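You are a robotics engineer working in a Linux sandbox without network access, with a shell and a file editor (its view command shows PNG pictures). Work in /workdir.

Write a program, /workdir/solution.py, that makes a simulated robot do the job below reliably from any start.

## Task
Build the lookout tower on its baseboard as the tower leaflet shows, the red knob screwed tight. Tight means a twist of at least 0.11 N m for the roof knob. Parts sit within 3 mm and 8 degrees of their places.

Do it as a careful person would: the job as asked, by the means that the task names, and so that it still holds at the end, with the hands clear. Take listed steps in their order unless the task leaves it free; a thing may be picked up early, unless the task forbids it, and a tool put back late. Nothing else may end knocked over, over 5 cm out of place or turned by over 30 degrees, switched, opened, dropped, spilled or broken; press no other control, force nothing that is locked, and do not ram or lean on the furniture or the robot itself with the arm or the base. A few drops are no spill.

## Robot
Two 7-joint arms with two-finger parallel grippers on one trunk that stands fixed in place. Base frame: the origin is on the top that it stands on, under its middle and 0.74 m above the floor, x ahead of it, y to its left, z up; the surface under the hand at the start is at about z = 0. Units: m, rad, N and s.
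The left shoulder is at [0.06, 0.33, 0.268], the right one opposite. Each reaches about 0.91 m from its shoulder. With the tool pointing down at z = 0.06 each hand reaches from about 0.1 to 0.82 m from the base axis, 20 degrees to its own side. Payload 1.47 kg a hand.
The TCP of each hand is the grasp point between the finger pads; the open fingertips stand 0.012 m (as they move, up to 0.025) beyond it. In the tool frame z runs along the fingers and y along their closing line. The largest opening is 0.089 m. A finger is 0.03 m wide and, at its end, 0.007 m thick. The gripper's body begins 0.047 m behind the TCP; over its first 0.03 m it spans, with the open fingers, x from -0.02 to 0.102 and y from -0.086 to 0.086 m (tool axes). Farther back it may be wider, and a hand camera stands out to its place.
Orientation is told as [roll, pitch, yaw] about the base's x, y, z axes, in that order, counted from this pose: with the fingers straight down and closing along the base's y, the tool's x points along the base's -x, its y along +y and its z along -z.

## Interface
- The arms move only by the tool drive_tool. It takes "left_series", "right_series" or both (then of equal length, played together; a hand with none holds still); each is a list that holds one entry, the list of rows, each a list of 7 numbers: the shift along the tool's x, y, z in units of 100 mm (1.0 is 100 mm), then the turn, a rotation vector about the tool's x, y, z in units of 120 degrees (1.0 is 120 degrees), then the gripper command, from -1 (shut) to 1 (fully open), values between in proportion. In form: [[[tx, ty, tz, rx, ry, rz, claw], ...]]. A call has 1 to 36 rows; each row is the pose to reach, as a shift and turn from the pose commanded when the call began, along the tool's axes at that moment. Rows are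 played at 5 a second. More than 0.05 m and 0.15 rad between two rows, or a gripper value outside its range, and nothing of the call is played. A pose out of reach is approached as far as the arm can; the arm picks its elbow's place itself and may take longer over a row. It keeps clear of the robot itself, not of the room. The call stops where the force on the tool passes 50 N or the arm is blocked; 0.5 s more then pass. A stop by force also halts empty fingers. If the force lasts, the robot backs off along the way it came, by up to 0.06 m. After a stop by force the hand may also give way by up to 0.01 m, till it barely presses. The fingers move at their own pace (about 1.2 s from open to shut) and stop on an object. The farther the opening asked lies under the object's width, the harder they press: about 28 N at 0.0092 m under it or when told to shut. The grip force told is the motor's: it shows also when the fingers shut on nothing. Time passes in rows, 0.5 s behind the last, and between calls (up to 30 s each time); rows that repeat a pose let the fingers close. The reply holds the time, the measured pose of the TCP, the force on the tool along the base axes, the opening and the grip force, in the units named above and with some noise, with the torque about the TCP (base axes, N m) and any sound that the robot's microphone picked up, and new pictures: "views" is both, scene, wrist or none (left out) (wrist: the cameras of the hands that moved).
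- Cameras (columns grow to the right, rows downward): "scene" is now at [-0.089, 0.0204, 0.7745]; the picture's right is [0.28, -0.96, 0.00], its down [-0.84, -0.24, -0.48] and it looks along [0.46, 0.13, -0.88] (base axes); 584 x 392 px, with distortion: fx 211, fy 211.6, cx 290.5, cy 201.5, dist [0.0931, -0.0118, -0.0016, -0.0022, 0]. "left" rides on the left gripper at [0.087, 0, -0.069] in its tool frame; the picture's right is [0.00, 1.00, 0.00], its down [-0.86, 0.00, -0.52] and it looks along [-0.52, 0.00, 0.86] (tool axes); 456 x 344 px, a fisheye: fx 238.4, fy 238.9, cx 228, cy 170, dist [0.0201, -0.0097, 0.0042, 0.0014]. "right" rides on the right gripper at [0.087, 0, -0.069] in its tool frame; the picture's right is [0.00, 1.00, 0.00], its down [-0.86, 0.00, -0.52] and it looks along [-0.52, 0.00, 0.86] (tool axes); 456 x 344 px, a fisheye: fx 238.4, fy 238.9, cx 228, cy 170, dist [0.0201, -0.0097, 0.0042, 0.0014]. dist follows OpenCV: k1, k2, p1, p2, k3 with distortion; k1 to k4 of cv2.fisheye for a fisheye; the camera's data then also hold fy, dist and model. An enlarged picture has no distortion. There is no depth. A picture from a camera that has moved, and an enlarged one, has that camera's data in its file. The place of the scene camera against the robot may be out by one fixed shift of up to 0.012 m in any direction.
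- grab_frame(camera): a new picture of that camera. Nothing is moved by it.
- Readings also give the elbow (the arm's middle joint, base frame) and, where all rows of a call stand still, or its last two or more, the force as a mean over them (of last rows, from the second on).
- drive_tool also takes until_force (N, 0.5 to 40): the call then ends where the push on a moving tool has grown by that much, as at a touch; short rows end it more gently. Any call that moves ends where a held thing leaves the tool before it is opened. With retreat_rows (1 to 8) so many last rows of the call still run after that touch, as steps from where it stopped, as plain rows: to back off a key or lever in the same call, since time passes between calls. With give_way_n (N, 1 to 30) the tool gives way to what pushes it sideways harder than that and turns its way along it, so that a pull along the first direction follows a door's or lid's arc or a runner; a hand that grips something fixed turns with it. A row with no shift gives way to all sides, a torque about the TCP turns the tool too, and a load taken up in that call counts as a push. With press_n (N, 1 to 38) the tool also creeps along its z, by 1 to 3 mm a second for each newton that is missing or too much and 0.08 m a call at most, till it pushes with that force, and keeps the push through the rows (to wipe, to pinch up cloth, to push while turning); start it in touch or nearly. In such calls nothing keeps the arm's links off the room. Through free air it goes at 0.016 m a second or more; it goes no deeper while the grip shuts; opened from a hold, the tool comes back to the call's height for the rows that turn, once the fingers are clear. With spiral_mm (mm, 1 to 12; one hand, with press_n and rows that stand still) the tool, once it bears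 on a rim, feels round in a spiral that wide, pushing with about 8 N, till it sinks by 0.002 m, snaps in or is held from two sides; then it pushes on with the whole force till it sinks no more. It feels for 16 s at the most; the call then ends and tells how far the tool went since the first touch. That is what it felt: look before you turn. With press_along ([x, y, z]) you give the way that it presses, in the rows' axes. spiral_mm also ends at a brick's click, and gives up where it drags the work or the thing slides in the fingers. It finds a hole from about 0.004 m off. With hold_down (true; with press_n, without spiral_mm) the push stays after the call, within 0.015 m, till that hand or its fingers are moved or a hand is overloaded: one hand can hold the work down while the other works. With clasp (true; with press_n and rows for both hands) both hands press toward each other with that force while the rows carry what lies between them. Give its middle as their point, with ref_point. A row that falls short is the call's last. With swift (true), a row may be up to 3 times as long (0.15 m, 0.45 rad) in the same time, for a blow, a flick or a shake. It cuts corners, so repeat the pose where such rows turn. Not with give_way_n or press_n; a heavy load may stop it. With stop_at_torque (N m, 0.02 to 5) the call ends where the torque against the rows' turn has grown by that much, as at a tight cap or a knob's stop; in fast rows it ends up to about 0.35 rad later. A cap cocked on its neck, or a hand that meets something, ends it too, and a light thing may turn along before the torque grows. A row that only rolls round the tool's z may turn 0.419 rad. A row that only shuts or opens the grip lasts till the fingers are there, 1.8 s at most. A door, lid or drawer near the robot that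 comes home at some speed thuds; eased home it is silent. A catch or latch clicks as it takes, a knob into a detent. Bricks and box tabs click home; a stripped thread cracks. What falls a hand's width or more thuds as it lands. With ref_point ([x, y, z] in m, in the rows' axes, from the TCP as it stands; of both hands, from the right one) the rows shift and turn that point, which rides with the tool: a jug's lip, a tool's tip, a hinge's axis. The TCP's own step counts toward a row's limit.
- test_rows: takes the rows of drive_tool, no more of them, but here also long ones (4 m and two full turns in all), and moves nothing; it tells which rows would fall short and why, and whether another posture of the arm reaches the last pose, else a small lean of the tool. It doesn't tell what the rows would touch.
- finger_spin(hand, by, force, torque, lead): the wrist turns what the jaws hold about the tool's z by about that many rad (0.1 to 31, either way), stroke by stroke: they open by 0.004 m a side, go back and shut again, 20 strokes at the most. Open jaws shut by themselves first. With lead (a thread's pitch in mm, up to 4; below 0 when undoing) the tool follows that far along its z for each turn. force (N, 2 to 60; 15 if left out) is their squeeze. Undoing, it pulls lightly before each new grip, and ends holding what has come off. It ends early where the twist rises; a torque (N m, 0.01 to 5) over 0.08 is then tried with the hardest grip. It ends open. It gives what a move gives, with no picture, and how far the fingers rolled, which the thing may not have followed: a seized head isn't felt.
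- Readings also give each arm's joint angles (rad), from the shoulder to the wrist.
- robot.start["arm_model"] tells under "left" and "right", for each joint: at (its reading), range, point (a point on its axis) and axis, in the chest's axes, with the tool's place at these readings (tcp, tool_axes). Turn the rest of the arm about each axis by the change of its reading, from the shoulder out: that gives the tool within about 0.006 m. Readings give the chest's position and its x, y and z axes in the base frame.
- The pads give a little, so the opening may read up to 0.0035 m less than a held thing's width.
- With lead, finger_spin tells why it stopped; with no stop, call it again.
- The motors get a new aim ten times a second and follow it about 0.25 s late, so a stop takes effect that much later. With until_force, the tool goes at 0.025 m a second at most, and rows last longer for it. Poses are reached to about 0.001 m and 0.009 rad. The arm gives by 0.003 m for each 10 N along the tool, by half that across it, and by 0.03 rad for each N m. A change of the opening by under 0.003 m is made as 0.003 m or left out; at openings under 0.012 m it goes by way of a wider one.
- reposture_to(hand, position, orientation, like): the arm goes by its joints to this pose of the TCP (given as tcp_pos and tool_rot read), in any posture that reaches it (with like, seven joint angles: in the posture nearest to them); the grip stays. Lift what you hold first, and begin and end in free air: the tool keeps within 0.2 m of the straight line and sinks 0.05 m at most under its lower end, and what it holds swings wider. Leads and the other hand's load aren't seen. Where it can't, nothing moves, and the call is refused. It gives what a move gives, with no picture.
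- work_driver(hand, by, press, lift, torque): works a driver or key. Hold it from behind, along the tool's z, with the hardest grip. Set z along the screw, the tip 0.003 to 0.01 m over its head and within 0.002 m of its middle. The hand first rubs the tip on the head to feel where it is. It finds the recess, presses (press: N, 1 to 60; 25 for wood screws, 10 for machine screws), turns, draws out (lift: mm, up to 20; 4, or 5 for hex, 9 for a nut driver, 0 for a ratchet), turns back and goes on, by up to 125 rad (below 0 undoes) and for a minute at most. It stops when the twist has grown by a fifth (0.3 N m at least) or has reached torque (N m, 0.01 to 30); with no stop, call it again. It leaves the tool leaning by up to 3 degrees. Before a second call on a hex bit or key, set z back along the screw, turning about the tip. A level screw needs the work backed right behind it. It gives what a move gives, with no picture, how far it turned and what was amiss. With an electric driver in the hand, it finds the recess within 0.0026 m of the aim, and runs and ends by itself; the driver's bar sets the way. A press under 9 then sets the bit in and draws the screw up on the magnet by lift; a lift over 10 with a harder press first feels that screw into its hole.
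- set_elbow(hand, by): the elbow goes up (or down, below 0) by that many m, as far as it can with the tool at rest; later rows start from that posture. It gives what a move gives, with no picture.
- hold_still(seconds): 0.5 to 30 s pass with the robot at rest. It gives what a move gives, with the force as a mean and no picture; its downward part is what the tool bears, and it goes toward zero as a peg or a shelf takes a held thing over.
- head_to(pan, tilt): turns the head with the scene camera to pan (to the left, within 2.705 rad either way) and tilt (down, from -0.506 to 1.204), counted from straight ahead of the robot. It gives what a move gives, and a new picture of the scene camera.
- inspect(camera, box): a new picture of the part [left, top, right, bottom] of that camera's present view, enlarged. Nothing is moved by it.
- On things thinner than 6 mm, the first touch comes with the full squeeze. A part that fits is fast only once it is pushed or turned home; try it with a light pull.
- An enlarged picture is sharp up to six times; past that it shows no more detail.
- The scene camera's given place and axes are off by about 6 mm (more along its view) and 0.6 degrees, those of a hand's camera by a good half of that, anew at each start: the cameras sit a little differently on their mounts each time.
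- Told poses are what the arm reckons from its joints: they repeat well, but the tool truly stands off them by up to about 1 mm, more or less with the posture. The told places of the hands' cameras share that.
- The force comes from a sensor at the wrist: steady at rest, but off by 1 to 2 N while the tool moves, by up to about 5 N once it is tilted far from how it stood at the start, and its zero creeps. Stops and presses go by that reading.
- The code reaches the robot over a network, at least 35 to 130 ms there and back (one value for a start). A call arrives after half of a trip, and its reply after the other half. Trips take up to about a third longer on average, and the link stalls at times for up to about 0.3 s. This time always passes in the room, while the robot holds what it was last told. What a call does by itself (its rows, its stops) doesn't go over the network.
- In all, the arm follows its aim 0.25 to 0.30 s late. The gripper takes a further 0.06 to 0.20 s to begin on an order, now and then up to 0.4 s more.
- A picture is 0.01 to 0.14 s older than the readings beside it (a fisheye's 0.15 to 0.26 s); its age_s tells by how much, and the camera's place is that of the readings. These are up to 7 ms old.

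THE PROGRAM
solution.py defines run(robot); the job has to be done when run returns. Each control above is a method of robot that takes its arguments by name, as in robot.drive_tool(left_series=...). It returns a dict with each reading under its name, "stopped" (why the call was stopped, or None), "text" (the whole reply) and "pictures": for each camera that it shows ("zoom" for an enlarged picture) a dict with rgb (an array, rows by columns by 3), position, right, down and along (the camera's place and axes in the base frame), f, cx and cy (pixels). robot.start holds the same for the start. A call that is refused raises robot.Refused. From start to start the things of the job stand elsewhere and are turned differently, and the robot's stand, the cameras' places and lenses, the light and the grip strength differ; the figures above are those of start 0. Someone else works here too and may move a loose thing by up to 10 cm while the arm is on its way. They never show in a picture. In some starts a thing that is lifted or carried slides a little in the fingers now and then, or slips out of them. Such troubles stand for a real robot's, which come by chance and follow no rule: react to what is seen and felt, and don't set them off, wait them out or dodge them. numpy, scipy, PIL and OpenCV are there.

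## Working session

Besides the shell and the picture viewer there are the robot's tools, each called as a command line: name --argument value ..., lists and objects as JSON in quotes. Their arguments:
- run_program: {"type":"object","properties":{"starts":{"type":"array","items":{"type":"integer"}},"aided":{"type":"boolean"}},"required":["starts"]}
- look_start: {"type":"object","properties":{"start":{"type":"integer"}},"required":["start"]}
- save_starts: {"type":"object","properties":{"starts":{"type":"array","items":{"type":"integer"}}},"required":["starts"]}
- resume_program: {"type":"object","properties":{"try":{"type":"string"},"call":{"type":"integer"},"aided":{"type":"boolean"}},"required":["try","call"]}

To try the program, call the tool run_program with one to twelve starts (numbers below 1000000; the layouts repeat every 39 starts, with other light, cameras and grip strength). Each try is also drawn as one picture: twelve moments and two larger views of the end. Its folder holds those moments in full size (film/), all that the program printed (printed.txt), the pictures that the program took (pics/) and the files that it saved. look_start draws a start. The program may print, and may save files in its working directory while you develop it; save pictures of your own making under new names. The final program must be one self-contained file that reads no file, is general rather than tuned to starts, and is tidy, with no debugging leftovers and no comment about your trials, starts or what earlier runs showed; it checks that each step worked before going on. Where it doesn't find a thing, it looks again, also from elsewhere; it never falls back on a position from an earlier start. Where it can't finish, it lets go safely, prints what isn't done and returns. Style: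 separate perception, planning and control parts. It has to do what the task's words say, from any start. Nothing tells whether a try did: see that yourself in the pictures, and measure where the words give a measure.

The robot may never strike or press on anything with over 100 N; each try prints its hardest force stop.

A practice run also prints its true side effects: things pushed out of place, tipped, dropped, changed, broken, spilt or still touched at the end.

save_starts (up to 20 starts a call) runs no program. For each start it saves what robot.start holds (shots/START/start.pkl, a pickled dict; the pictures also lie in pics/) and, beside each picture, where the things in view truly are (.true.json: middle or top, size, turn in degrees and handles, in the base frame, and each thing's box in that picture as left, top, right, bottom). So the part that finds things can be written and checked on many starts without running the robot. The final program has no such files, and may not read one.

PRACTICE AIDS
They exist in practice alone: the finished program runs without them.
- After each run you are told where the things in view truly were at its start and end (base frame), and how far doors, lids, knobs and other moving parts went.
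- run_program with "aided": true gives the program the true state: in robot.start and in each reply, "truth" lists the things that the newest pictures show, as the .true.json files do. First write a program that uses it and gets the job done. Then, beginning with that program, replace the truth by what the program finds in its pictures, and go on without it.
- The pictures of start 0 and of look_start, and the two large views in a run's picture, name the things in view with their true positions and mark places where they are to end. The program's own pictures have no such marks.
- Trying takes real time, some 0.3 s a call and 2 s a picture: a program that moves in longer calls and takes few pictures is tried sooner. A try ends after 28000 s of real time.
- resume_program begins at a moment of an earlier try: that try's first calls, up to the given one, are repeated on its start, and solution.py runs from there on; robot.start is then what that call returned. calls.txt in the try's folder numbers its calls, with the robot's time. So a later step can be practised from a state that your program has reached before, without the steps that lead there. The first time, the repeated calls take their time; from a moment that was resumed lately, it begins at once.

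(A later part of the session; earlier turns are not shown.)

```bash
cd /workdir && ls -la . dev runs && cat dev/p00_head.py dev/p10_shape.py
```

```text
.:
total 48
drwxr-xr-x  7 agent agent  4096 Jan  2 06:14 .
drwxr-xr-x 22 root  root   4096 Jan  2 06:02 ..
drwxr-xr-x  2 agent agent  4096 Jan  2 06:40 dev
drwxr-xr-x  2 agent agent  4096 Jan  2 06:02 pics
drwxr-xr-x  7 agent agent  4096 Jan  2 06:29 runs
drwxr-xr-x 41 agent agent  4096 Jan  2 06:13 shots
-rw-r--r--  1 agent agent 16056 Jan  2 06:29 solution.py
drwxr-xr-x  3 agent agent  4096 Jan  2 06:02 start0
-rw-r--r--  1 agent agent   707 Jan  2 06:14 tools_show.py

dev:
total 136
drwxr-xr-x 2 agent agent  4096 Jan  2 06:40 .
drwxr-xr-x 7 agent agent  4096 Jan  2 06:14 ..
-rw-r--r-- 1 agent agent   628 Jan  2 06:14 ex1.py
-rw-r--r-- 1 agent agent  1095 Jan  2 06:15 ex2.py
-rw-r--r-- 1 agent agent   967 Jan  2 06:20 ex3.py
-rw-r--r-- 1 agent agent  2475 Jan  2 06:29 ex4.py
-rw-r--r-- 1 agent agent  6184 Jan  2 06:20 ex_base.py
-rw-r--r-- 1 agent agent   925 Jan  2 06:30 grip.py
-rw-r--r-- 1 agent agent  1158 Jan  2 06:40 load.py
-rw-r--r-- 1 agent agent  5736 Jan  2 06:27 measure.py
-rw-r--r-- 1 agent agent  1349 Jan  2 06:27 measure2.py
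-rw-r--r-- 1 agent agent  3835 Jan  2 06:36 measure3.py
-rw-r--r-- 1 agent agent  1667 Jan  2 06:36 measure4.py
-rw-r--r-- 1 agent agent   823 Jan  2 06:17 mont.py
-rw-r--r-- 1 agent agent   450 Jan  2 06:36 mount38.pkl
-rw-r--r-- 1 agent agent   278 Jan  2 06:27 mount38L.pkl
-rw-r--r-- 1 agent agent   278 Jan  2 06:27 mount38R.pkl
-rw-r--r-- 1 agent agent  2774 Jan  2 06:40 p00_head.py
-rw-r--r-- 1 agent agent  7876 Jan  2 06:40 p10_shape.py
-rw-r--r-- 1 agent agent 10399 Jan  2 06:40 p15_parts.py
-rw-r--r-- 1 agent agent 10667 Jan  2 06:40 p20_view.py
-rw-r--r-- 1 agent agent  1576 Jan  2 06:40 p25_find.py
-rw-r--r-- 1 agent agent  4640 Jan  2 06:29 p40_arm.py
-rw-r--r-- 1 agent agent   354 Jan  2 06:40 t_table.py
-rw-r--r-- 1 agent agent   884 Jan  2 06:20 top.py

runs:
total 36
drwxr-xr-x 7 agent agent  4096 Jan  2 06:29 .
drwxr-xr-x 7 agent agent  4096 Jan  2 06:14 ..
drwxr-xr-x 4 agent agent  4096 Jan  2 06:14 003_start0
drwxr-xr-x 4 agent agent  4096 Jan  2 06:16 004_start0
drwxr-xr-x 4 agent agent  4096 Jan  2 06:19 005_start8
drwxr-xr-x 4 agent agent 12288 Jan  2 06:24 006_start38
drwxr-xr-x 4 agent agent  4096 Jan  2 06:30 007_start38
"""Builds the toy lookout tower: legs, brace frame, platform, room, roof, knob, ladder.

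The file has five parts: geometry helpers, models of the parts, perception, planning, control,
and at the end the job itself, step by step.
"""
import functools
import itertools

import cv2
import numpy as np
from scipy import ndimage
from scipy.spatial.transform import Rotation


# ======================================================================================
# Geometry
# ======================================================================================

MM = 0.001
EX, EY, EZ = np.eye(3)
TOOL_DOWN = np.diag([-1.0, 1.0, -1.0])


def unit(v):
    v = np.asarray(v, float)
    return v / np.maximum(np.linalg.norm(v, axis=-1, keepdims=True), 1e-12)


def wrap(angle, period=2 * np.pi):
    return (angle + period / 2) % period - period / 2


def turn(vector):
    """Rotation matrix of a rotation vector."""
    return cv2.Rodrigues(np.asarray(vector, float).reshape(3, 1))[0]


def turn_vector(matrix):
    return Rotation.from_matrix(matrix[:3, :3]).as_rotvec()


def turn_onto(a, b):
    """The smallest rotation that takes direction a to direction b."""
    a, b = unit(a), unit(b)
    axis = np.cross(a, b)
    if np.linalg.norm(axis) < 1e-9:
        return np.eye(3) if a @ b > 0 else turn(np.pi * unit(np.cross(a, [0.6, 0.48, 0.64])))
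    return turn(unit(axis) * np.arctan2(np.linalg.norm(axis), a @ b))


def pose(position=(0, 0, 0), axes=None):
    matrix = np.eye(4)
    matrix[:3, 3] = position
    if axes is not None:
        matrix[:3, :3] = axes
    return matrix


def yawed(position, yaw):
    return pose(position, turn(EZ * yaw))


def inverse(matrix):
    return pose(-matrix[:3, :3].T @ matrix[:3, 3], matrix[:3, :3].T)


def apply(matrix, points):
    return np.asarray(points, float) @ matrix[:3, :3].T + matrix[:3, 3]


def shifted(matrix, shift):
    return pose(matrix[:3, 3] + shift, matrix[:3, :3])


def yaw_of(matrix):
    """Turn about the vertical, whatever the tilt."""
    level = turn_onto(matrix[:3, 2], EZ) @ matrix[:3, :3]
    return np.arctan2(level[1, 0], level[0, 0])


def angle_between(a, b):
    return float(np.arccos(np.clip(unit(a) @ unit(b), -1, 1)))


def tilt_of(matrix):
    return angle_between(matrix[:3, 2], EZ)


def heading(angle):
    return np.array([np.cos(angle), np.sin(angle), 0.0])


def blend(a, b, share):
    """The pose that share of the way from a to b."""
    rotation = a[:3, :3] @ turn(turn_vector(a[:3, :3].T @ b[:3, :3]) * share)
    return pose(a[:3, 3] + (b[:3, 3] - a[:3, 3]) * share, rotation)


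def apart(a, b):
    """Distance and angle between two poses."""
    return (float(np.linalg.norm(a[:3, 3] - b[:3, 3])),
            float(np.linalg.norm(turn_vector(a[:3, :3].T @ b[:3, :3]))))


# ======================================================================================
# Models of the parts
# ======================================================================================

class Shape:
    """A rigid thing as convex solids and the edges that a camera sees on it.

    The builders take millimetres; everything stored is in metres.
    """

    def __init__(self, spacing=3.0):
        self.spacing = spacing
        self.solids = []
        self.pieces = []
        self.points = np.zeros((0, 3))
        self.tangents = np.zeros((0, 3))
        self.round_points = np.zeros((0, 3))
        self.round_axes = np.zeros((0, 3))
        self.round_sizes = np.zeros((0, 2))

    def _shares(self, length):
        count = max(1, int(round(length / self.spacing)))
        return (np.arange(count) + 0.5) / count

    def _add_edge(self, points, tangents):
        self.points = np.vstack([self.points, points * MM])
        self.tangents = np.vstack([self.tangents, np.broadcast_to(tangents, points.shape)])

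    def _add_solid(self, low, high):
        """The convex solid between two matching polygons."""
        after = np.roll(low, -1, axis=0)
        normals = unit(np.cross(after - low, high - low))
        cap = unit(np.cross(low[1] - low[0], low[2] - low[1]))
        normals = np.vstack([normals, -cap, cap])
        offsets = np.einsum('ij,ij->i', normals, np.vstack([low, low[0], high[0]])) * MM
        self.solids.append((normals, offsets))
        self.pieces.append(np.vstack([low, high]) * MM)

    def line(self, a, b):
        a, b = np.asarray(a, float), np.asarray(b, float)
        self._add_edge(a + np.outer(self._shares(np.linalg.norm(b - a)), b - a), unit(b - a))
        return self

    def outline(self, corners):
        for a, b in zip(corners, np.roll(corners, -1, axis=0)):
            self.line(a, b)
        return self

    def circle(self, centre, radius, axis=EZ):
        count = max(12, int(2 * np.pi * radius / self.spacing * 1.5))
        angles = np.arange(count) * 2 * np.pi / count
        frame = turn_onto(EZ, axis)
        out = np.stack([np.cos(angles), np.sin(angles), 0 * angles], 1) @ frame.T
        self._add_edge(np.asarray(centre) + radius * out, np.cross(axis, out))
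        return self

    @staticmethod
    def rectangle(half, z, centre=(0, 0)):
        signs = np.array([[-1, -1], [1, -1], [1, 1], [-1, 1]])
        return np.column_stack([signs * np.asarray(half) + centre, np.full(4, float(z))])

    def block(self, half, z0, z1, centre=(0, 0), top_half=None, edges='low high side'):
        low = self.rectangle(half, z0, centre)
        high = self.rectangle(half if top_half is None else top_half, z1, centre)
        self._add_solid(low, high)
        if 'low' in edges:
            self.outline(low)
        if 'high' in edges:
            self.outline(high)
        if 'side' in edges:
            for a, b in zip(low, high):
                self.line(a, b)
        return self

    def rod(self, a, b, radius, end_radius=None, edges='low high side'):
        a, b = np.asarray(a, float), np.asarray(b, float)
        end_radius = radius if end_radius is None else end_radius
        axis, length = unit(b - a), np.linalg.norm(b - a)
        angles = np.arange(12) * np.pi / 6
        out = np.stack([np.cos(angles), np.sin(angles), 0 * angles], 1) @ turn_onto(EZ, axis).T
        self._add_solid(a + radius * out, b + end_radius * out)
        if 'low' in edges:
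            self.circle(a, radius, axis)
        if 'high' in edges:
            self.circle(b, end_radius, axis)
        if 'side' in edges:
            shares = self._shares(length)
            sizes = np.column_stack([(radius + (end_radius - radius) * shares) * MM,
                                     np.full(len(shares), (end_radius - radius) / length)])
            self.round_points = np.vstack([self.round_points, (a + np.outer(shares, b - a)) * MM])
            self.round_axes = np.vstack([self.round_axes, np.tile(axis, (len(shares), 1))])
            self.round_sizes = np.vstack([self.round_sizes, sizes])
        return self

    def add(self, other, place):
        """Takes over another shape that stands at place (in metres) in this one."""
        rotation = place[:3, :3]
        for normals, offsets in other.solids:
            self.solids.append((normals @ rotation.T, offsets + normals @ rotation.T @ place[:3, 3]))
        self.pieces += [apply(place, piece) for piece in other.pieces]
        self.points = np.vstack([self.points, apply(place, other.points)])
        self.tangents = np.vstack([self.tangents, other.tangents @ rotation.T])
        self.round_points = np.vstack([self.round_points, apply(place, other.round_points)])
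        self.round_axes = np.vstack([self.round_axes, other.round_axes @ rotation.T])
        self.round_sizes = np.vstack([self.round_sizes, other.round_sizes])
        return self

    def corners(self):
        return np.vstack(self.pieces)

    def bounds(self):
        return np.array([self.corners.min(0), self.corners.max(0)])

    @property
    def middle(self):
        return self.bounds.mean(0)

    @property
    def radius(self):
        return float(np.linalg.norm(self.corners - self.middle, axis=1).max())

    def skin(self):
        """Points about 6 mm apart on the edges and round faces."""
        rings = [self.round_points + self.round_sizes[:, :1] * unit(np.cross(self.round_axes, direction))
                 for direction in unit([[1, 0.1, 0.2], [0.1, 1, 0.2], [-1, -0.1, -0.2], [-0.1, -1, -0.2]])]
        points = np.vstack([self.corners, self.points, *rings])
        return points[np.unique(np.round(points / (6 * MM)), axis=0, return_index=True)[1]]

    def _contours(self, eye):
        """Where the round pieces end as seen from eye."""
        axes, (radii, slopes) = self.round_axes, self.round_sizes.T
        to_eye = eye - self.round_points
        along = np.einsum('ij,ij->i', to_eye, axes)
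        across = to_eye - along[:, None] * axes
        cosine = (radii + slopes * along) / np.maximum(np.linalg.norm(across, axis=1), 1e-9)
        real = np.abs(cosine) < 0.98
        front = unit(across) * cosine[:, None]
        side = np.cross(axes, unit(across)) * np.sqrt(np.maximum(1 - cosine ** 2, 0))[:, None]
        outs = (front + side, front - side)
        points = [(self.round_points + radii[:, None] * out)[real] for out in outs]
        tangents = [unit(axes + slopes[:, None] * out)[real] for out in outs]
        return np.vstack(points), np.vstack(tangents)

    def hides(self, eye, points, margin=-0.15 * MM):
        """Which of the points lie behind or inside the solids as seen from eye."""
        hidden = np.zeros(len(points), bool)
        rays = points - eye
        for normals, offsets in self.solids:
            room = offsets + margin - normals @ eye
            rate = rays @ normals.T
            rate[np.abs(rate) < 1e-12] = 1e-12
            reach = room / rate
            enter = np.where(rate < 0, reach, 0).max(1)
            leave = np.where(rate > 0, reach, 1).min(1)
            hidden |= np.maximum(enter, 0) < np.minimum(leave, 1)
        return hidden

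    def edges_from(self, eye):
        """Points and tangents of the edges that can be seen from eye."""
        points, tangents = self._contours(eye)
        points, tangents = np.vstack([self.points, points]), np.vstack([self.tangents, tangents])
        seen = ~self.hides(eye, points)
        seen &= np.linalg.norm(np.cross(unit(points - eye), tangents), axis=1) > 0.12
        return points[seen], tangents[seen]

    def distance(self, points):
        """A lower bound of each point's distance from the solids."""
        return np.min([(points @ normals.T - offsets).max(1) for normals, offsets in self.solids], 0)
```

```bash
cd /workdir && cat dev/p15_parts.py dev/p20_view.py
```

```text
QUADRANTS = ((-1, -1), (1, -1), (1, 1), (-1, 1))
LEG_SPREAD = 36
TOWER_AXIS = 15
BOARD_TOP = 20
LEG_SHOULDER = 50
LEG_TOP = 105
DECK = 12
ROOM_HEIGHT = 44
ROOF_HEIGHT = 36
SCREW_TOP = 104.5
PARTS_BOARD_TOP = 9
MAX_OPENING = 0.089


def fingertip(width):
    """How far the fingertips stand beyond the TCP; the fingers swing forward as they shut."""
    return np.sqrt(0.055 ** 2 - (width / 2 - 0.009) ** 2) - 0.030


def finger_knee(width):
    """Where the finger's linkage stands out farthest, sideways and along the tool, in mm."""
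    return np.interp(width, [0.014, 0.04, 0.089], [51, 61, 79]), np.interp(width, [0.014, 0.04, 0.089], [-44, -51, -70])


@functools.lru_cache(maxsize=None)
def gripper_balls(width_mm):
    """Centres and radii of balls that fill the gripper at that opening, in the tool's frame."""
    half, tip = width_mm / 2, fingertip(width_mm * MM) / MM
    knee = np.array([0, *finger_knee(width_mm * MM)])
    root = np.array([0, half + 10, tip - 45])
    finger = [(x, half + 3.5, tip - back, 3.5) for x in (-11.5, -4, 4, 11.5) for back in (3.5, 10, 17, 24, 31, 38)]
    finger += [(x, half + y, tip - 0.5, 0.5) for x in (-14.5, -7, 0, 7, 14.5) for y in (0.5, 6.5)]
    finger += [(x, half + 9.5, tip - back, 5) for x in (-7, 0, 7) for back in (12, 20, 28, 36)]
    finger += [(*(root + (knee - root) * share), 10) for share in (0, 0.25, 0.5, 0.75, 1)]
    finger += [(x, half + 6, tip - 48, 7) for x in (-9, 9)] + [(0, (knee[1] + 50) / 2, (knee[2] - 85) / 2, 11)]
    body = [(x, y, -53, 6) for x in (-14, 0, 14) for y in (-39, -26, -13, 0, 13, 26, 39)]
    body += [(0, y, -74, 27) for y in (-27, 0, 27)] + [(0, y, -102, 32) for y in (-22, 22)]
    body += [(0, y, -135, 38) for y in (-15, 15)] + [(88, 0, -80, 21), (58, 0, -102, 12)]
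    balls = np.array(finger + [(x, -y, z, r) for x, y, z, r in finger] + body) * MM
    return balls[:, :3], balls[:, 3]


@functools.lru_cache(maxsize=None)
def gripper_shape(width_mm):
    """What of the gripper its own camera can see."""
    half, tip = width_mm / 2, fingertip(width_mm * MM) / MM
    knee_y, knee_z = finger_knee(width_mm * MM)
    shape = Shape().block((27, 55), -90, -45, edges='')
    for side in (-1, 1):
        shape.block((15.5, 3.5), tip - 45, tip, (0, side * (half + 3.5)), edges='')
        shape.block((13, 7), tip - 50, tip - 7, (0, side * (half + 7.5)), edges='')
        shape.rod((0, side * (half + 12), tip - 48), (0, side * knee_y, knee_z), 17, edges='')
        shape.rod((0, side * (half + 8), tip - 50), (0, side * 20, -76), 16, edges='')
    return shape


class Grasp:
    """The tool's pose in a part's frame, and the opening at which the pads touch."""

    def __init__(self, centre, width, lean=0.0, depth=18.0, aside=0.0, swing=0.0, cost=0.0, fits=False):
        axes = turn(EZ * np.radians(swing)) @ turn(EY * np.radians(lean)) @ TOOL_DOWN
        self.width = width * MM
        self.centre = np.asarray(centre, float) * MM
        self.tool = pose(self.centre + axes @ [-aside * MM, 0, depth * MM - fingertip(self.width)], axes)
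        self.cost = cost
        self.fits = fits


class Part:
    """A kind of part: its shape, its colour, how often it repeats about its axis, how to hold it.

    Grasps with `fits` are good for putting the part on the tower; the others only for turning it over.
    `rests` are the tilts in degrees at which it can lie on a flat top.
    """

    def __init__(self, name, shape, colour, symmetry, grasps=(), rests=(0,)):
        self.name, self.shape, self.colour, self.symmetry = name, shape, colour, symmetry
        self.grasps, self.rests = list(grasps), rests
        self.round = symmetry == 0

    @property
    def turns(self):
        count = self.symmetry or 24
        return np.array([yawed((0, 0, 0), 2 * np.pi * k / count) for k in range(count)])

    def resting(self, spot, yaw, tilt, facing=0.0):
        """Its pose with its middle over spot and its lowest point at spot's height."""
        axes = turn(EZ * yaw) @ turn(EX * np.radians(tilt)) @ turn(EZ * facing)
        middle = axes @ self.shape.middle
        return pose(np.asarray(spot) - [middle[0], middle[1], (self.shape.corners @ axes.T)[:, 2].min()], axes)


def make_baseboard():
    shape = Shape().block((74.45, 84.42), 0, 18.6, edges='high').block((74, 84), 18.6, BOARD_TOP - 0.3, top_half=(72, 82), edges='')
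    for a, b in QUADRANTS:
        x, y = a * LEG_SPREAD, TOWER_AXIS + b * LEG_SPREAD
        shape.rod((x, y, BOARD_TOP), (x, y, 33.9), 3.85, edges='high side')
    for x in (-13, 13):
        shape.rod((x, -52.9, BOARD_TOP), (x, -52.9, 29.8), 3.7, edges='high side')
    return Part('baseboard', shape, 'grey', 1)


def make_leg():
    shape = Shape(2.5).rod((0, 0, 0), (0, 0, LEG_SHOULDER), 10)
    shape.rod((0, 0, LEG_SHOULDER), (0, 0, LEG_TOP), 7, edges='high side')
    shape.rod((0, 0, LEG_TOP), (0, 0, 114.5), 4, edges='high side')
    grasps = [Grasp((0, 0, 80), 14, lean, cost=abs(lean) / 30, fits=True) for lean in (0, 15, -15, 30)]
    grasps += [Grasp((0, 0, 80), 14, lean, depth) for lean in (45, 60, 75, 90, -30, -45) for depth in (3, 6, 14)]
    grasps += [Grasp((0, 0, 30), 20, lean, depth, cost=0.3) for lean in (60, 75, 90, 105, -75, -90) for depth in (4, 7)]
    return Part('leg', shape, 'brown', 0, grasps, (0, 90))


def make_frame():
    shape = Shape()
    for k in range(4):
        shape.add(Shape().block((49, 12), 0, 10, (0, 37), edges=''), yawed((0, 0, 0), k * np.pi / 2))
    for half in (49, 25):
        low, high = Shape.rectangle((half, half), 0), Shape.rectangle((half, half), 10)
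        shape.outline(low).outline(high)
    for a, b in QUADRANTS:
        shape.circle((a * LEG_SPREAD, b * LEG_SPREAD, 10), 7.6)
    grasps = [Grasp((0, 37, 5), 24, 0, depth, swing=swing, cost=cost, fits=True)
              for swing in (0, 180) for depth, cost in ((3.5, 0), (2.5, 0.3))]
    return Part('brace frame', shape, 'rust', 4, grasps)


def make_platform():
    shape = Shape().block((55, 55), 0, DECK).block((5.76, 5.76), DECK, 91.5)
    shape.rod((0, 0, 91.5), (0, 0, 101), 4.6, edges='side').rod((0, 0, 101), (0, 0, SCREW_TOP), 4.6, 3.05, edges='high side')
    for a, b in QUADRANTS:
        shape.circle((a * LEG_SPREAD, b * LEG_SPREAD, DECK), 4.55)
    grasps = [Grasp((0, 0, 60), 11.5, lean, cost=abs(lean) / 30, fits=True) for lean in (0, 15, 30, -15)]
    grasps += [Grasp((0, 0, 70), 11.5, lean, depth) for lean in (45, 60, 75, -45) for depth in (6, 14)]
    return Part('platform', shape, 'orange', 4, grasps, (0, 116))


def make_room():
    shape = Shape().block((28, 28), 0, ROOM_HEIGHT)
    shape.outline(Shape.rectangle((6.45, 6.45), ROOM_HEIGHT)).outline(Shape.rectangle((6.45, 6.45), 0))
    for k, side in itertools.product(range(4), (-1, 1)):
        window = np.array([[28, side * y, z] for y, z in ((3.3, 22), (20.8, 22), (20.8, 37), (3.3, 37))])
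        shape.outline(window @ turn(EZ * k * np.pi / 2).T)
    grasps = [Grasp((0, 0, 36), 56, 0, 7, fits=True)]
    grasps += [Grasp((0, 0, 30), 56, lean, 10, cost=lean / 30, fits=True) for lean in (30, 45)]
    grasps += [Grasp((0, 0, 22), 56, lean, 4) for lean in (45, 60, 75, 105, 120, 135, -30, -120, -150)]
    return Part('lookout room', shape, 'white', 4, grasps, (0, 90, 180))


def make_roof():
    shape = Shape().block((42, 42), 0, 4, edges='low high').block((42, 42), 4, 22.2, top_half=(14, 14), edges='side')
    shape.block((14, 14), 22.2, ROOF_HEIGHT).outline(Shape.rectangle((6.33, 6.33), ROOF_HEIGHT))
    grasps = [Grasp((0, 0, 30), 28, 0, 6.5, fits=True), Grasp((0, 0, 31), 28, 15, 3.5, cost=0.7, fits=True)]
    return Part('roof', shape, 'green', 4, grasps)


def make_knob():
    shape = Shape(1.5).rod((0, 0, 0), (0, 0, 15), 10, edges='low side').circle((0, 0, 0), 4.9)
    shape.rod((0, 0, 15), (0, 0, 19), 10, 13, edges='side').rod((0, 0, 19), (0, 0, 27), 13, edges='side')
    shape.rod((0, 0, 27), (0, 0, 33), 13, 6, edges='high side')
    grasps = [Grasp((0, 0, 23), 26, 0, 13, fits=True)]
    grasps += [Grasp((0, 0, 23), 26, lean, depth, aside, cost=(9 - depth) / 8 + abs(aside) / 30)
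               for lean in (0, 15, 30, 40, 50, 60, 70, 80, 90, 105, 120, 135, 150, -30, -80, -105, -120, -135)
               for depth in (9, 7.5, 6, 4.5) for aside in (-6, -3, 0, 3, 6)]
    return Part('knob', shape, 'red', 0, grasps, (0, 81, 180))


def make_ladder():
    shape = Shape().block((24.9, 9), 0, 15.9)
    for x in (-17, 17):
        shape.block((2.9, 4.6), 15.9, 135.5, (x, 0), edges='high side')
    for z in np.arange(6) * 18.95 + 32.7:
        shape.rod((-14.1, 0, z), (14.1, 0, z), 2.45, edges='side')
    grasps = [Grasp((0, 0, 128), 40, 0, 6, swing=90, cost=0.6, fits=True)]
    grasps += [Grasp((0, 0, height), 40, lean, depth, swing=90, cost=cost, fits=True) for lean, height, depth, cost in
               ((15, 118, 8, 0.2), (30, 112, 8, 0.0), (30, 100, 4, 0.1), (45, 100, 4, 0.3), (-15, 118, 8, 0.4))]
    grasps += [Grasp((0, 0, height), 40, lean, depth, swing=90, cost=(12 - depth) / 30)
               for lean in (0, 15, 30, 45, 60, 75, 90, -15, -30, -45, -60) for height in (105, 75) for depth in (12, 4, 1)]
    grasps += [Grasp((0, 0, 8), 50, lean, 3, swing=90, cost=0.6) for lean in (60, 75, 90, 105, -75, -90)]
    grasps += [Grasp((17, 0, height), 9, lean, 9, cost=0.6) for lean in (0, 30, 45, 60, 75, 90, -30, -45, -60) for height in (110, 75)]
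    return Part('ladder', shape, 'wood', 2, grasps, (0, 92))


def make_boards():
    plain = Shape(8).block((130, 140), 0, PARTS_BOARD_TOP, edges='high')
    trestle = Shape(8).add(plain, np.eye(4))
    for x in (-75, -25):
        trestle.block((4, 60), PARTS_BOARD_TOP, 17, (x, 50), edges='')
    for x, y, top in [(x, -90, 24) for x in (-93, -31, 31, 93)] + [(x, 45.5, 20) for x in (65, 91)]:
        trestle.rod((x, y, PARTS_BOARD_TOP), (x, y, top), 4, edges='')
    return Part('lookout board', plain, 'wood', 2), Part('trestle board', trestle, 'wood', 1)


def make_leaflet():
    shape = Shape(8).block((96.5, 210), 0, 265, top_half=(2, 210), edges='')
    shape.outline(np.array([[-96.5, -210, 1], [-96.5, 210, 1], [-2, 210, 265], [-2, -210, 265]]))
    return Part('leaflet', shape, 'white', 1)


BASEBOARD, LEG, FRAME, PLATFORM = make_baseboard(), make_leg(), make_frame(), make_platform()
ROOM, ROOF, KNOB, LADDER = make_room(), make_roof(), make_knob(), make_ladder()
LOOKOUT_BOARD, TRESTLE_BOARD = make_boards()
LEAFLET = make_leaflet()


# ======================================================================================
# Perception
# ======================================================================================

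class Camera:
    """What is learnt about one camera while the program runs."""

    def __init__(self):
        self.mount = np.eye(4)
        self.table_tint = None


class View:
    """One picture with its camera's data, and the known things that stand in its way."""

    def __init__(self, picture, device, covers=()):
        self.rgb = picture['rgb']
        axes = np.column_stack([picture['right'], picture['down'], picture['along']])
        self.told = pose(picture['position'], Rotation.from_matrix(axes).as_matrix())
        self.focal = np.array([picture['f'], picture.get('fy', picture['f'])])
        self.centre = np.array([picture['cx'], picture['cy']]) - PIXEL_OFFSET
        self.model, self.dist = picture.get('model'), picture.get('dist')
        self.device = device
        self.covers = list(covers)

    @property
    def camera(self):
        return self.told @ self.device.mount

    @property
    def eye(self):
        return self.camera[:3, 3]

    def smooth(self):
        return cv2.GaussianBlur(self.rgb.astype(np.float32), (0, 0), 0.7)

    def tint(self):
        """Per pixel: red and blue against green as logarithms, and the logarithm of the brightness."""
        logs = np.log(cv2.GaussianBlur(self.rgb.astype(np.float32), (0, 0), 1.2) + 3)
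        return np.dstack([logs[..., 0] - logs[..., 1], logs[..., 2] - logs[..., 1], logs.mean(2)])

    def project(self, points):
        local = apply(inverse(self.camera), points)
        flat, depth = local[..., :2], local[..., 2:]
        if self.model == 'fisheye':
            radius = np.maximum(np.linalg.norm(flat, axis=-1, keepdims=True), 1e-12)
            angle = np.arctan2(radius, depth)
            flat = flat / radius * angle * np.polyval([*self.dist[::-1], 1], angle ** 2)
        else:
            flat = flat / np.maximum(depth, 1e-4)
        if self.model == 'radial':
            k1, k2, p1, p2, k3 = self.dist
            square = np.minimum((flat ** 2).sum(-1, keepdims=True), 4.0)
            x, y = flat[..., :1], flat[..., 1:]
            skew = np.concatenate([2 * p1 * x * y + p2 * (square + 2 * x * x),
                                   p1 * (square + 2 * y * y) + 2 * p2 * x * y], -1)
            flat = flat * np.polyval([k3, k2, k1, 1], square) + np.clip(skew, -0.05, 0.05)
        return flat * self.focal + self.centre

    def rays(self, pixels):
        """Directions of sight through these pixels, in the base frame."""
        flat = ((np.asarray(pixels, float) - self.centre) / self.focal).reshape(-1, 1, 2)
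        if self.model == 'fisheye':
            flat = cv2.fisheye.undistortPoints(flat, np.eye(3), np.asarray(self.dist, float))
        elif self.model == 'radial':
            flat = cv2.undistortPoints(flat, np.eye(3), np.asarray(self.dist, float))
        flat = flat.reshape(-1, 2)
        return unit(np.column_stack([flat, np.ones(len(flat))])) @ self.camera[:3, :3].T

    def on_level(self, pixels, height):
        rays = self.rays(pixels)
        return self.eye + rays * ((height - self.eye[2]) / np.minimum(rays[:, 2], -1e-3))[:, None]

    def inside(self, pixels, border=3):
        height, width = self.rgb.shape[:2]
        return ((pixels[..., 0] >= border) & (pixels[..., 0] <= width - 1 - border)
                & (pixels[..., 1] >= border) & (pixels[..., 1] <= height - 1 - border))

    def open_to(self, points, covers=()):
        """Which points no known thing (such as the hand's own fingers) hides."""
        free = np.ones(len(points), bool)
        for shape, place, margin in [*self.covers, *covers]:
            back = inverse(place)
            free &= ~shape.hides(apply(back, self.eye), apply(back, points), margin)
        return free

    def sample(self, pixels, image=None):
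        image = self.smooth if image is None else image
        flat = pixels.reshape(-1, 2).astype(np.float32)
        padded = np.zeros((-(-len(flat) // 1024) * 1024 or 1024, 2), np.float32)
        padded[:len(flat)] = flat
        values = cv2.remap(image, padded.reshape(-1, 1024, 2), None, cv2.INTER_LINEAR,
                           borderMode=cv2.BORDER_REPLICATE)
        return values.reshape(len(padded), -1)[:len(flat)].reshape(pixels.shape[:-1] + image.shape[2:])

    def scale_at(self, point):
        """Pixels a metre at that point."""
        return self.focal[0] / np.linalg.norm(point - self.eye)


PIXEL_OFFSET = 0.0


class EdgeSearch:
    """The steps of colour that one view shows across a shape's expected edges."""

    PEAKS = 4

    def __init__(self, view, shape, place, reach, covers=()):
        self.view, self.camera = view, view.camera
        points, tangents = shape.edges_from(apply(inverse(place), view.eye))
        world = apply(place, points)
        pixels = view.project(world)
        usable = view.inside(pixels) & view.open_to(world, covers)
        self.share = usable.mean() if len(usable) else 0.0
        self.points, self.world, pixels = points[usable], world[usable], pixels[usable]
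        motion = np.stack([view.project(self.world + 1e-4 * axis) - pixels for axis in np.eye(3)], 2) / 1e-4
        along = unit(np.einsum('nij,nj->ni', motion, tangents[usable] @ place[:3, :3].T))
        normals = along[:, ::-1] * [1, -1]
        self.slopes = np.einsum('ni,nij->nj', normals, motion)
        self.scale = view.scale_at(apply(place, shape.middle))
        span = int(np.clip(reach * self.scale, 3, 45)) + 2
        offsets = np.arange(-span, span + 1.0)
        across = pixels[:, None] + offsets[:, None] * normals[:, None]
        profile = sum(view.sample(across + k * along[:, None]) for k in (-1.5, 0, 1.5)) / 3
        step = np.linalg.norm(profile[:, 2:] - profile[:, :-2], axis=2)
        before, middle, after = step[:, :-2], step[:, 1:-1], step[:, 2:]
        contrast = middle / (np.linalg.norm(profile[:, 2:-2], axis=2) + 60)
        contrast[(middle < before) | (middle <= after)] = 0
        exact = offsets[2:-2] + 0.5 * (before - after) / np.minimum(before - 2 * middle + after, -1e-6)
        best = np.argsort(-contrast, axis=1)[:, :self.PEAKS]
        self.offsets = np.take_along_axis(exact, best, 1)
        self.strengths = np.clip((np.take_along_axis(contrast, best, 1) - 0.02) / 0.12, 0, 1)

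    def misses(self, place, blur):
        """For each edge point: how many pixels its step of colour lies off, and how much to trust that."""
        seen_as = self.camera @ inverse(self.view.camera) @ place
        travel = np.einsum('ij,ij->i', apply(seen_as, self.points) - self.world, self.slopes)
        misses = self.offsets - travel[:, None]
        trust = self.strengths * np.exp(-0.5 * (misses / max(blur * self.scale, 0.8)) ** 2)
        best = trust.argmax(1)[:, None]
        return np.take_along_axis(misses, best, 1)[:, 0], np.take_along_axis(trust, best, 1)[:, 0]

    def rates(self, place, centre):
        """How each point's pixel follows a shift of the shape and a turn about centre."""
        return np.hstack([self.slopes, np.cross(apply(place, self.points) - centre, self.slopes)])

    def noise(self, blur):
        return max(2.0, blur * self.scale)


def nudged(place, step, centre):
    rotation = turn(step[3:])
    return pose(centre + step[:3] - rotation @ centre, rotation) @ place


def spread(shift_mm, turn_deg):
    """How far a pose may be off: three shifts and three turns."""
    return np.concatenate([np.broadcast_to(shift_mm, 3) * MM, np.radians(np.broadcast_to(turn_deg, 3))])


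COARSE = tuple(np.array([3, 2, 1.3, 0.8, 0.5]) * MM)
FINE = tuple(np.array([1.2, 0.7, 0.4, 0.25]) * MM)
FREE = spread(10, 10)


def fit(shape, place, views, blurs=COARSE, doubt=FREE, axes=np.eye(3), covers=(), pivot=None):
    """Moves the shape until its edges lie on those in the views. `doubt` is in the given axes."""
    start, pivot = place, shape.middle if pivot is None else pivot
    to_axes = np.kron(np.eye(2), axes.T) / doubt[:, None]
    stiffness = to_axes.T @ to_axes
    for blur in blurs:
        searches = [EdgeSearch(view, shape, place, 2.5 * blur, covers) for view in views]
        for _ in range(4):
            centre = apply(place, pivot)
            drift = np.concatenate([centre - apply(start, pivot), turn_vector(place @ inverse(start))])
            matrix, pull = stiffness.copy(), -stiffness @ drift
            for search in searches:
                misses, trust = search.misses(place, blur)
                rates = search.rates(place, centre)
                weighted = rates.T * trust / search.noise(blur) ** 2
                matrix += weighted @ rates
                pull += weighted @ misses
            place = nudged(place, np.linalg.solve(matrix, pull), centre)
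    return place


def support(shape, place, views, covers=(), blur=0.6 * MM):
    """The share of the shape's visible edges that the views bear out."""
    searches = [EdgeSearch(view, shape, place, 3 * blur, covers) for view in views]
    if sum(search.share for search in searches) < 0.15:
        return 0.0
    return float(np.concatenate([np.sqrt(search.misses(place, blur)[1]) for search in searches]).mean())


def calibrate(device, shape, place, views):
    """Finds how a hand's camera truly sits, together with the pose of a shape that lies flat on the table."""
    stiffness = np.concatenate([spread((20, 20, 0.5), (0.15, 0.15, 10)), spread(5, 0.5)]) ** -2.0
    for blur in np.array([6, 4, 3, 2, 1.3, 0.8, 0.5, 0.4]) * MM:
        searches = [EdgeSearch(view, shape, place, 2.5 * blur) for view in views]
        for _ in range(4):
            drift = np.concatenate([[0, 0, place[2, 3]], turn_vector(turn_onto(EZ, place[:3, 2])),
                                    device.mount[:3, 3], turn_vector(device.mount)])
            matrix, pull = np.diag(stiffness), -stiffness * drift
            for search in searches:
                misses, trust = search.misses(place, blur)
                camera = search.view.camera
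                own = -search.rates(place, camera[:3, 3]) @ np.kron(np.eye(2), camera[:3, :3])
                rates = np.hstack([search.rates(place, place[:3, 3]), own])
                weighted = rates.T * trust / search.noise(blur) ** 2
                matrix += weighted @ rates
                pull += weighted @ misses
            step = np.linalg.solve(matrix, pull)
            place = nudged(place, step[:6], place[:3, 3])
            device.mount = device.mount @ pose(step[6:9], turn(step[9:]))
    return place
```

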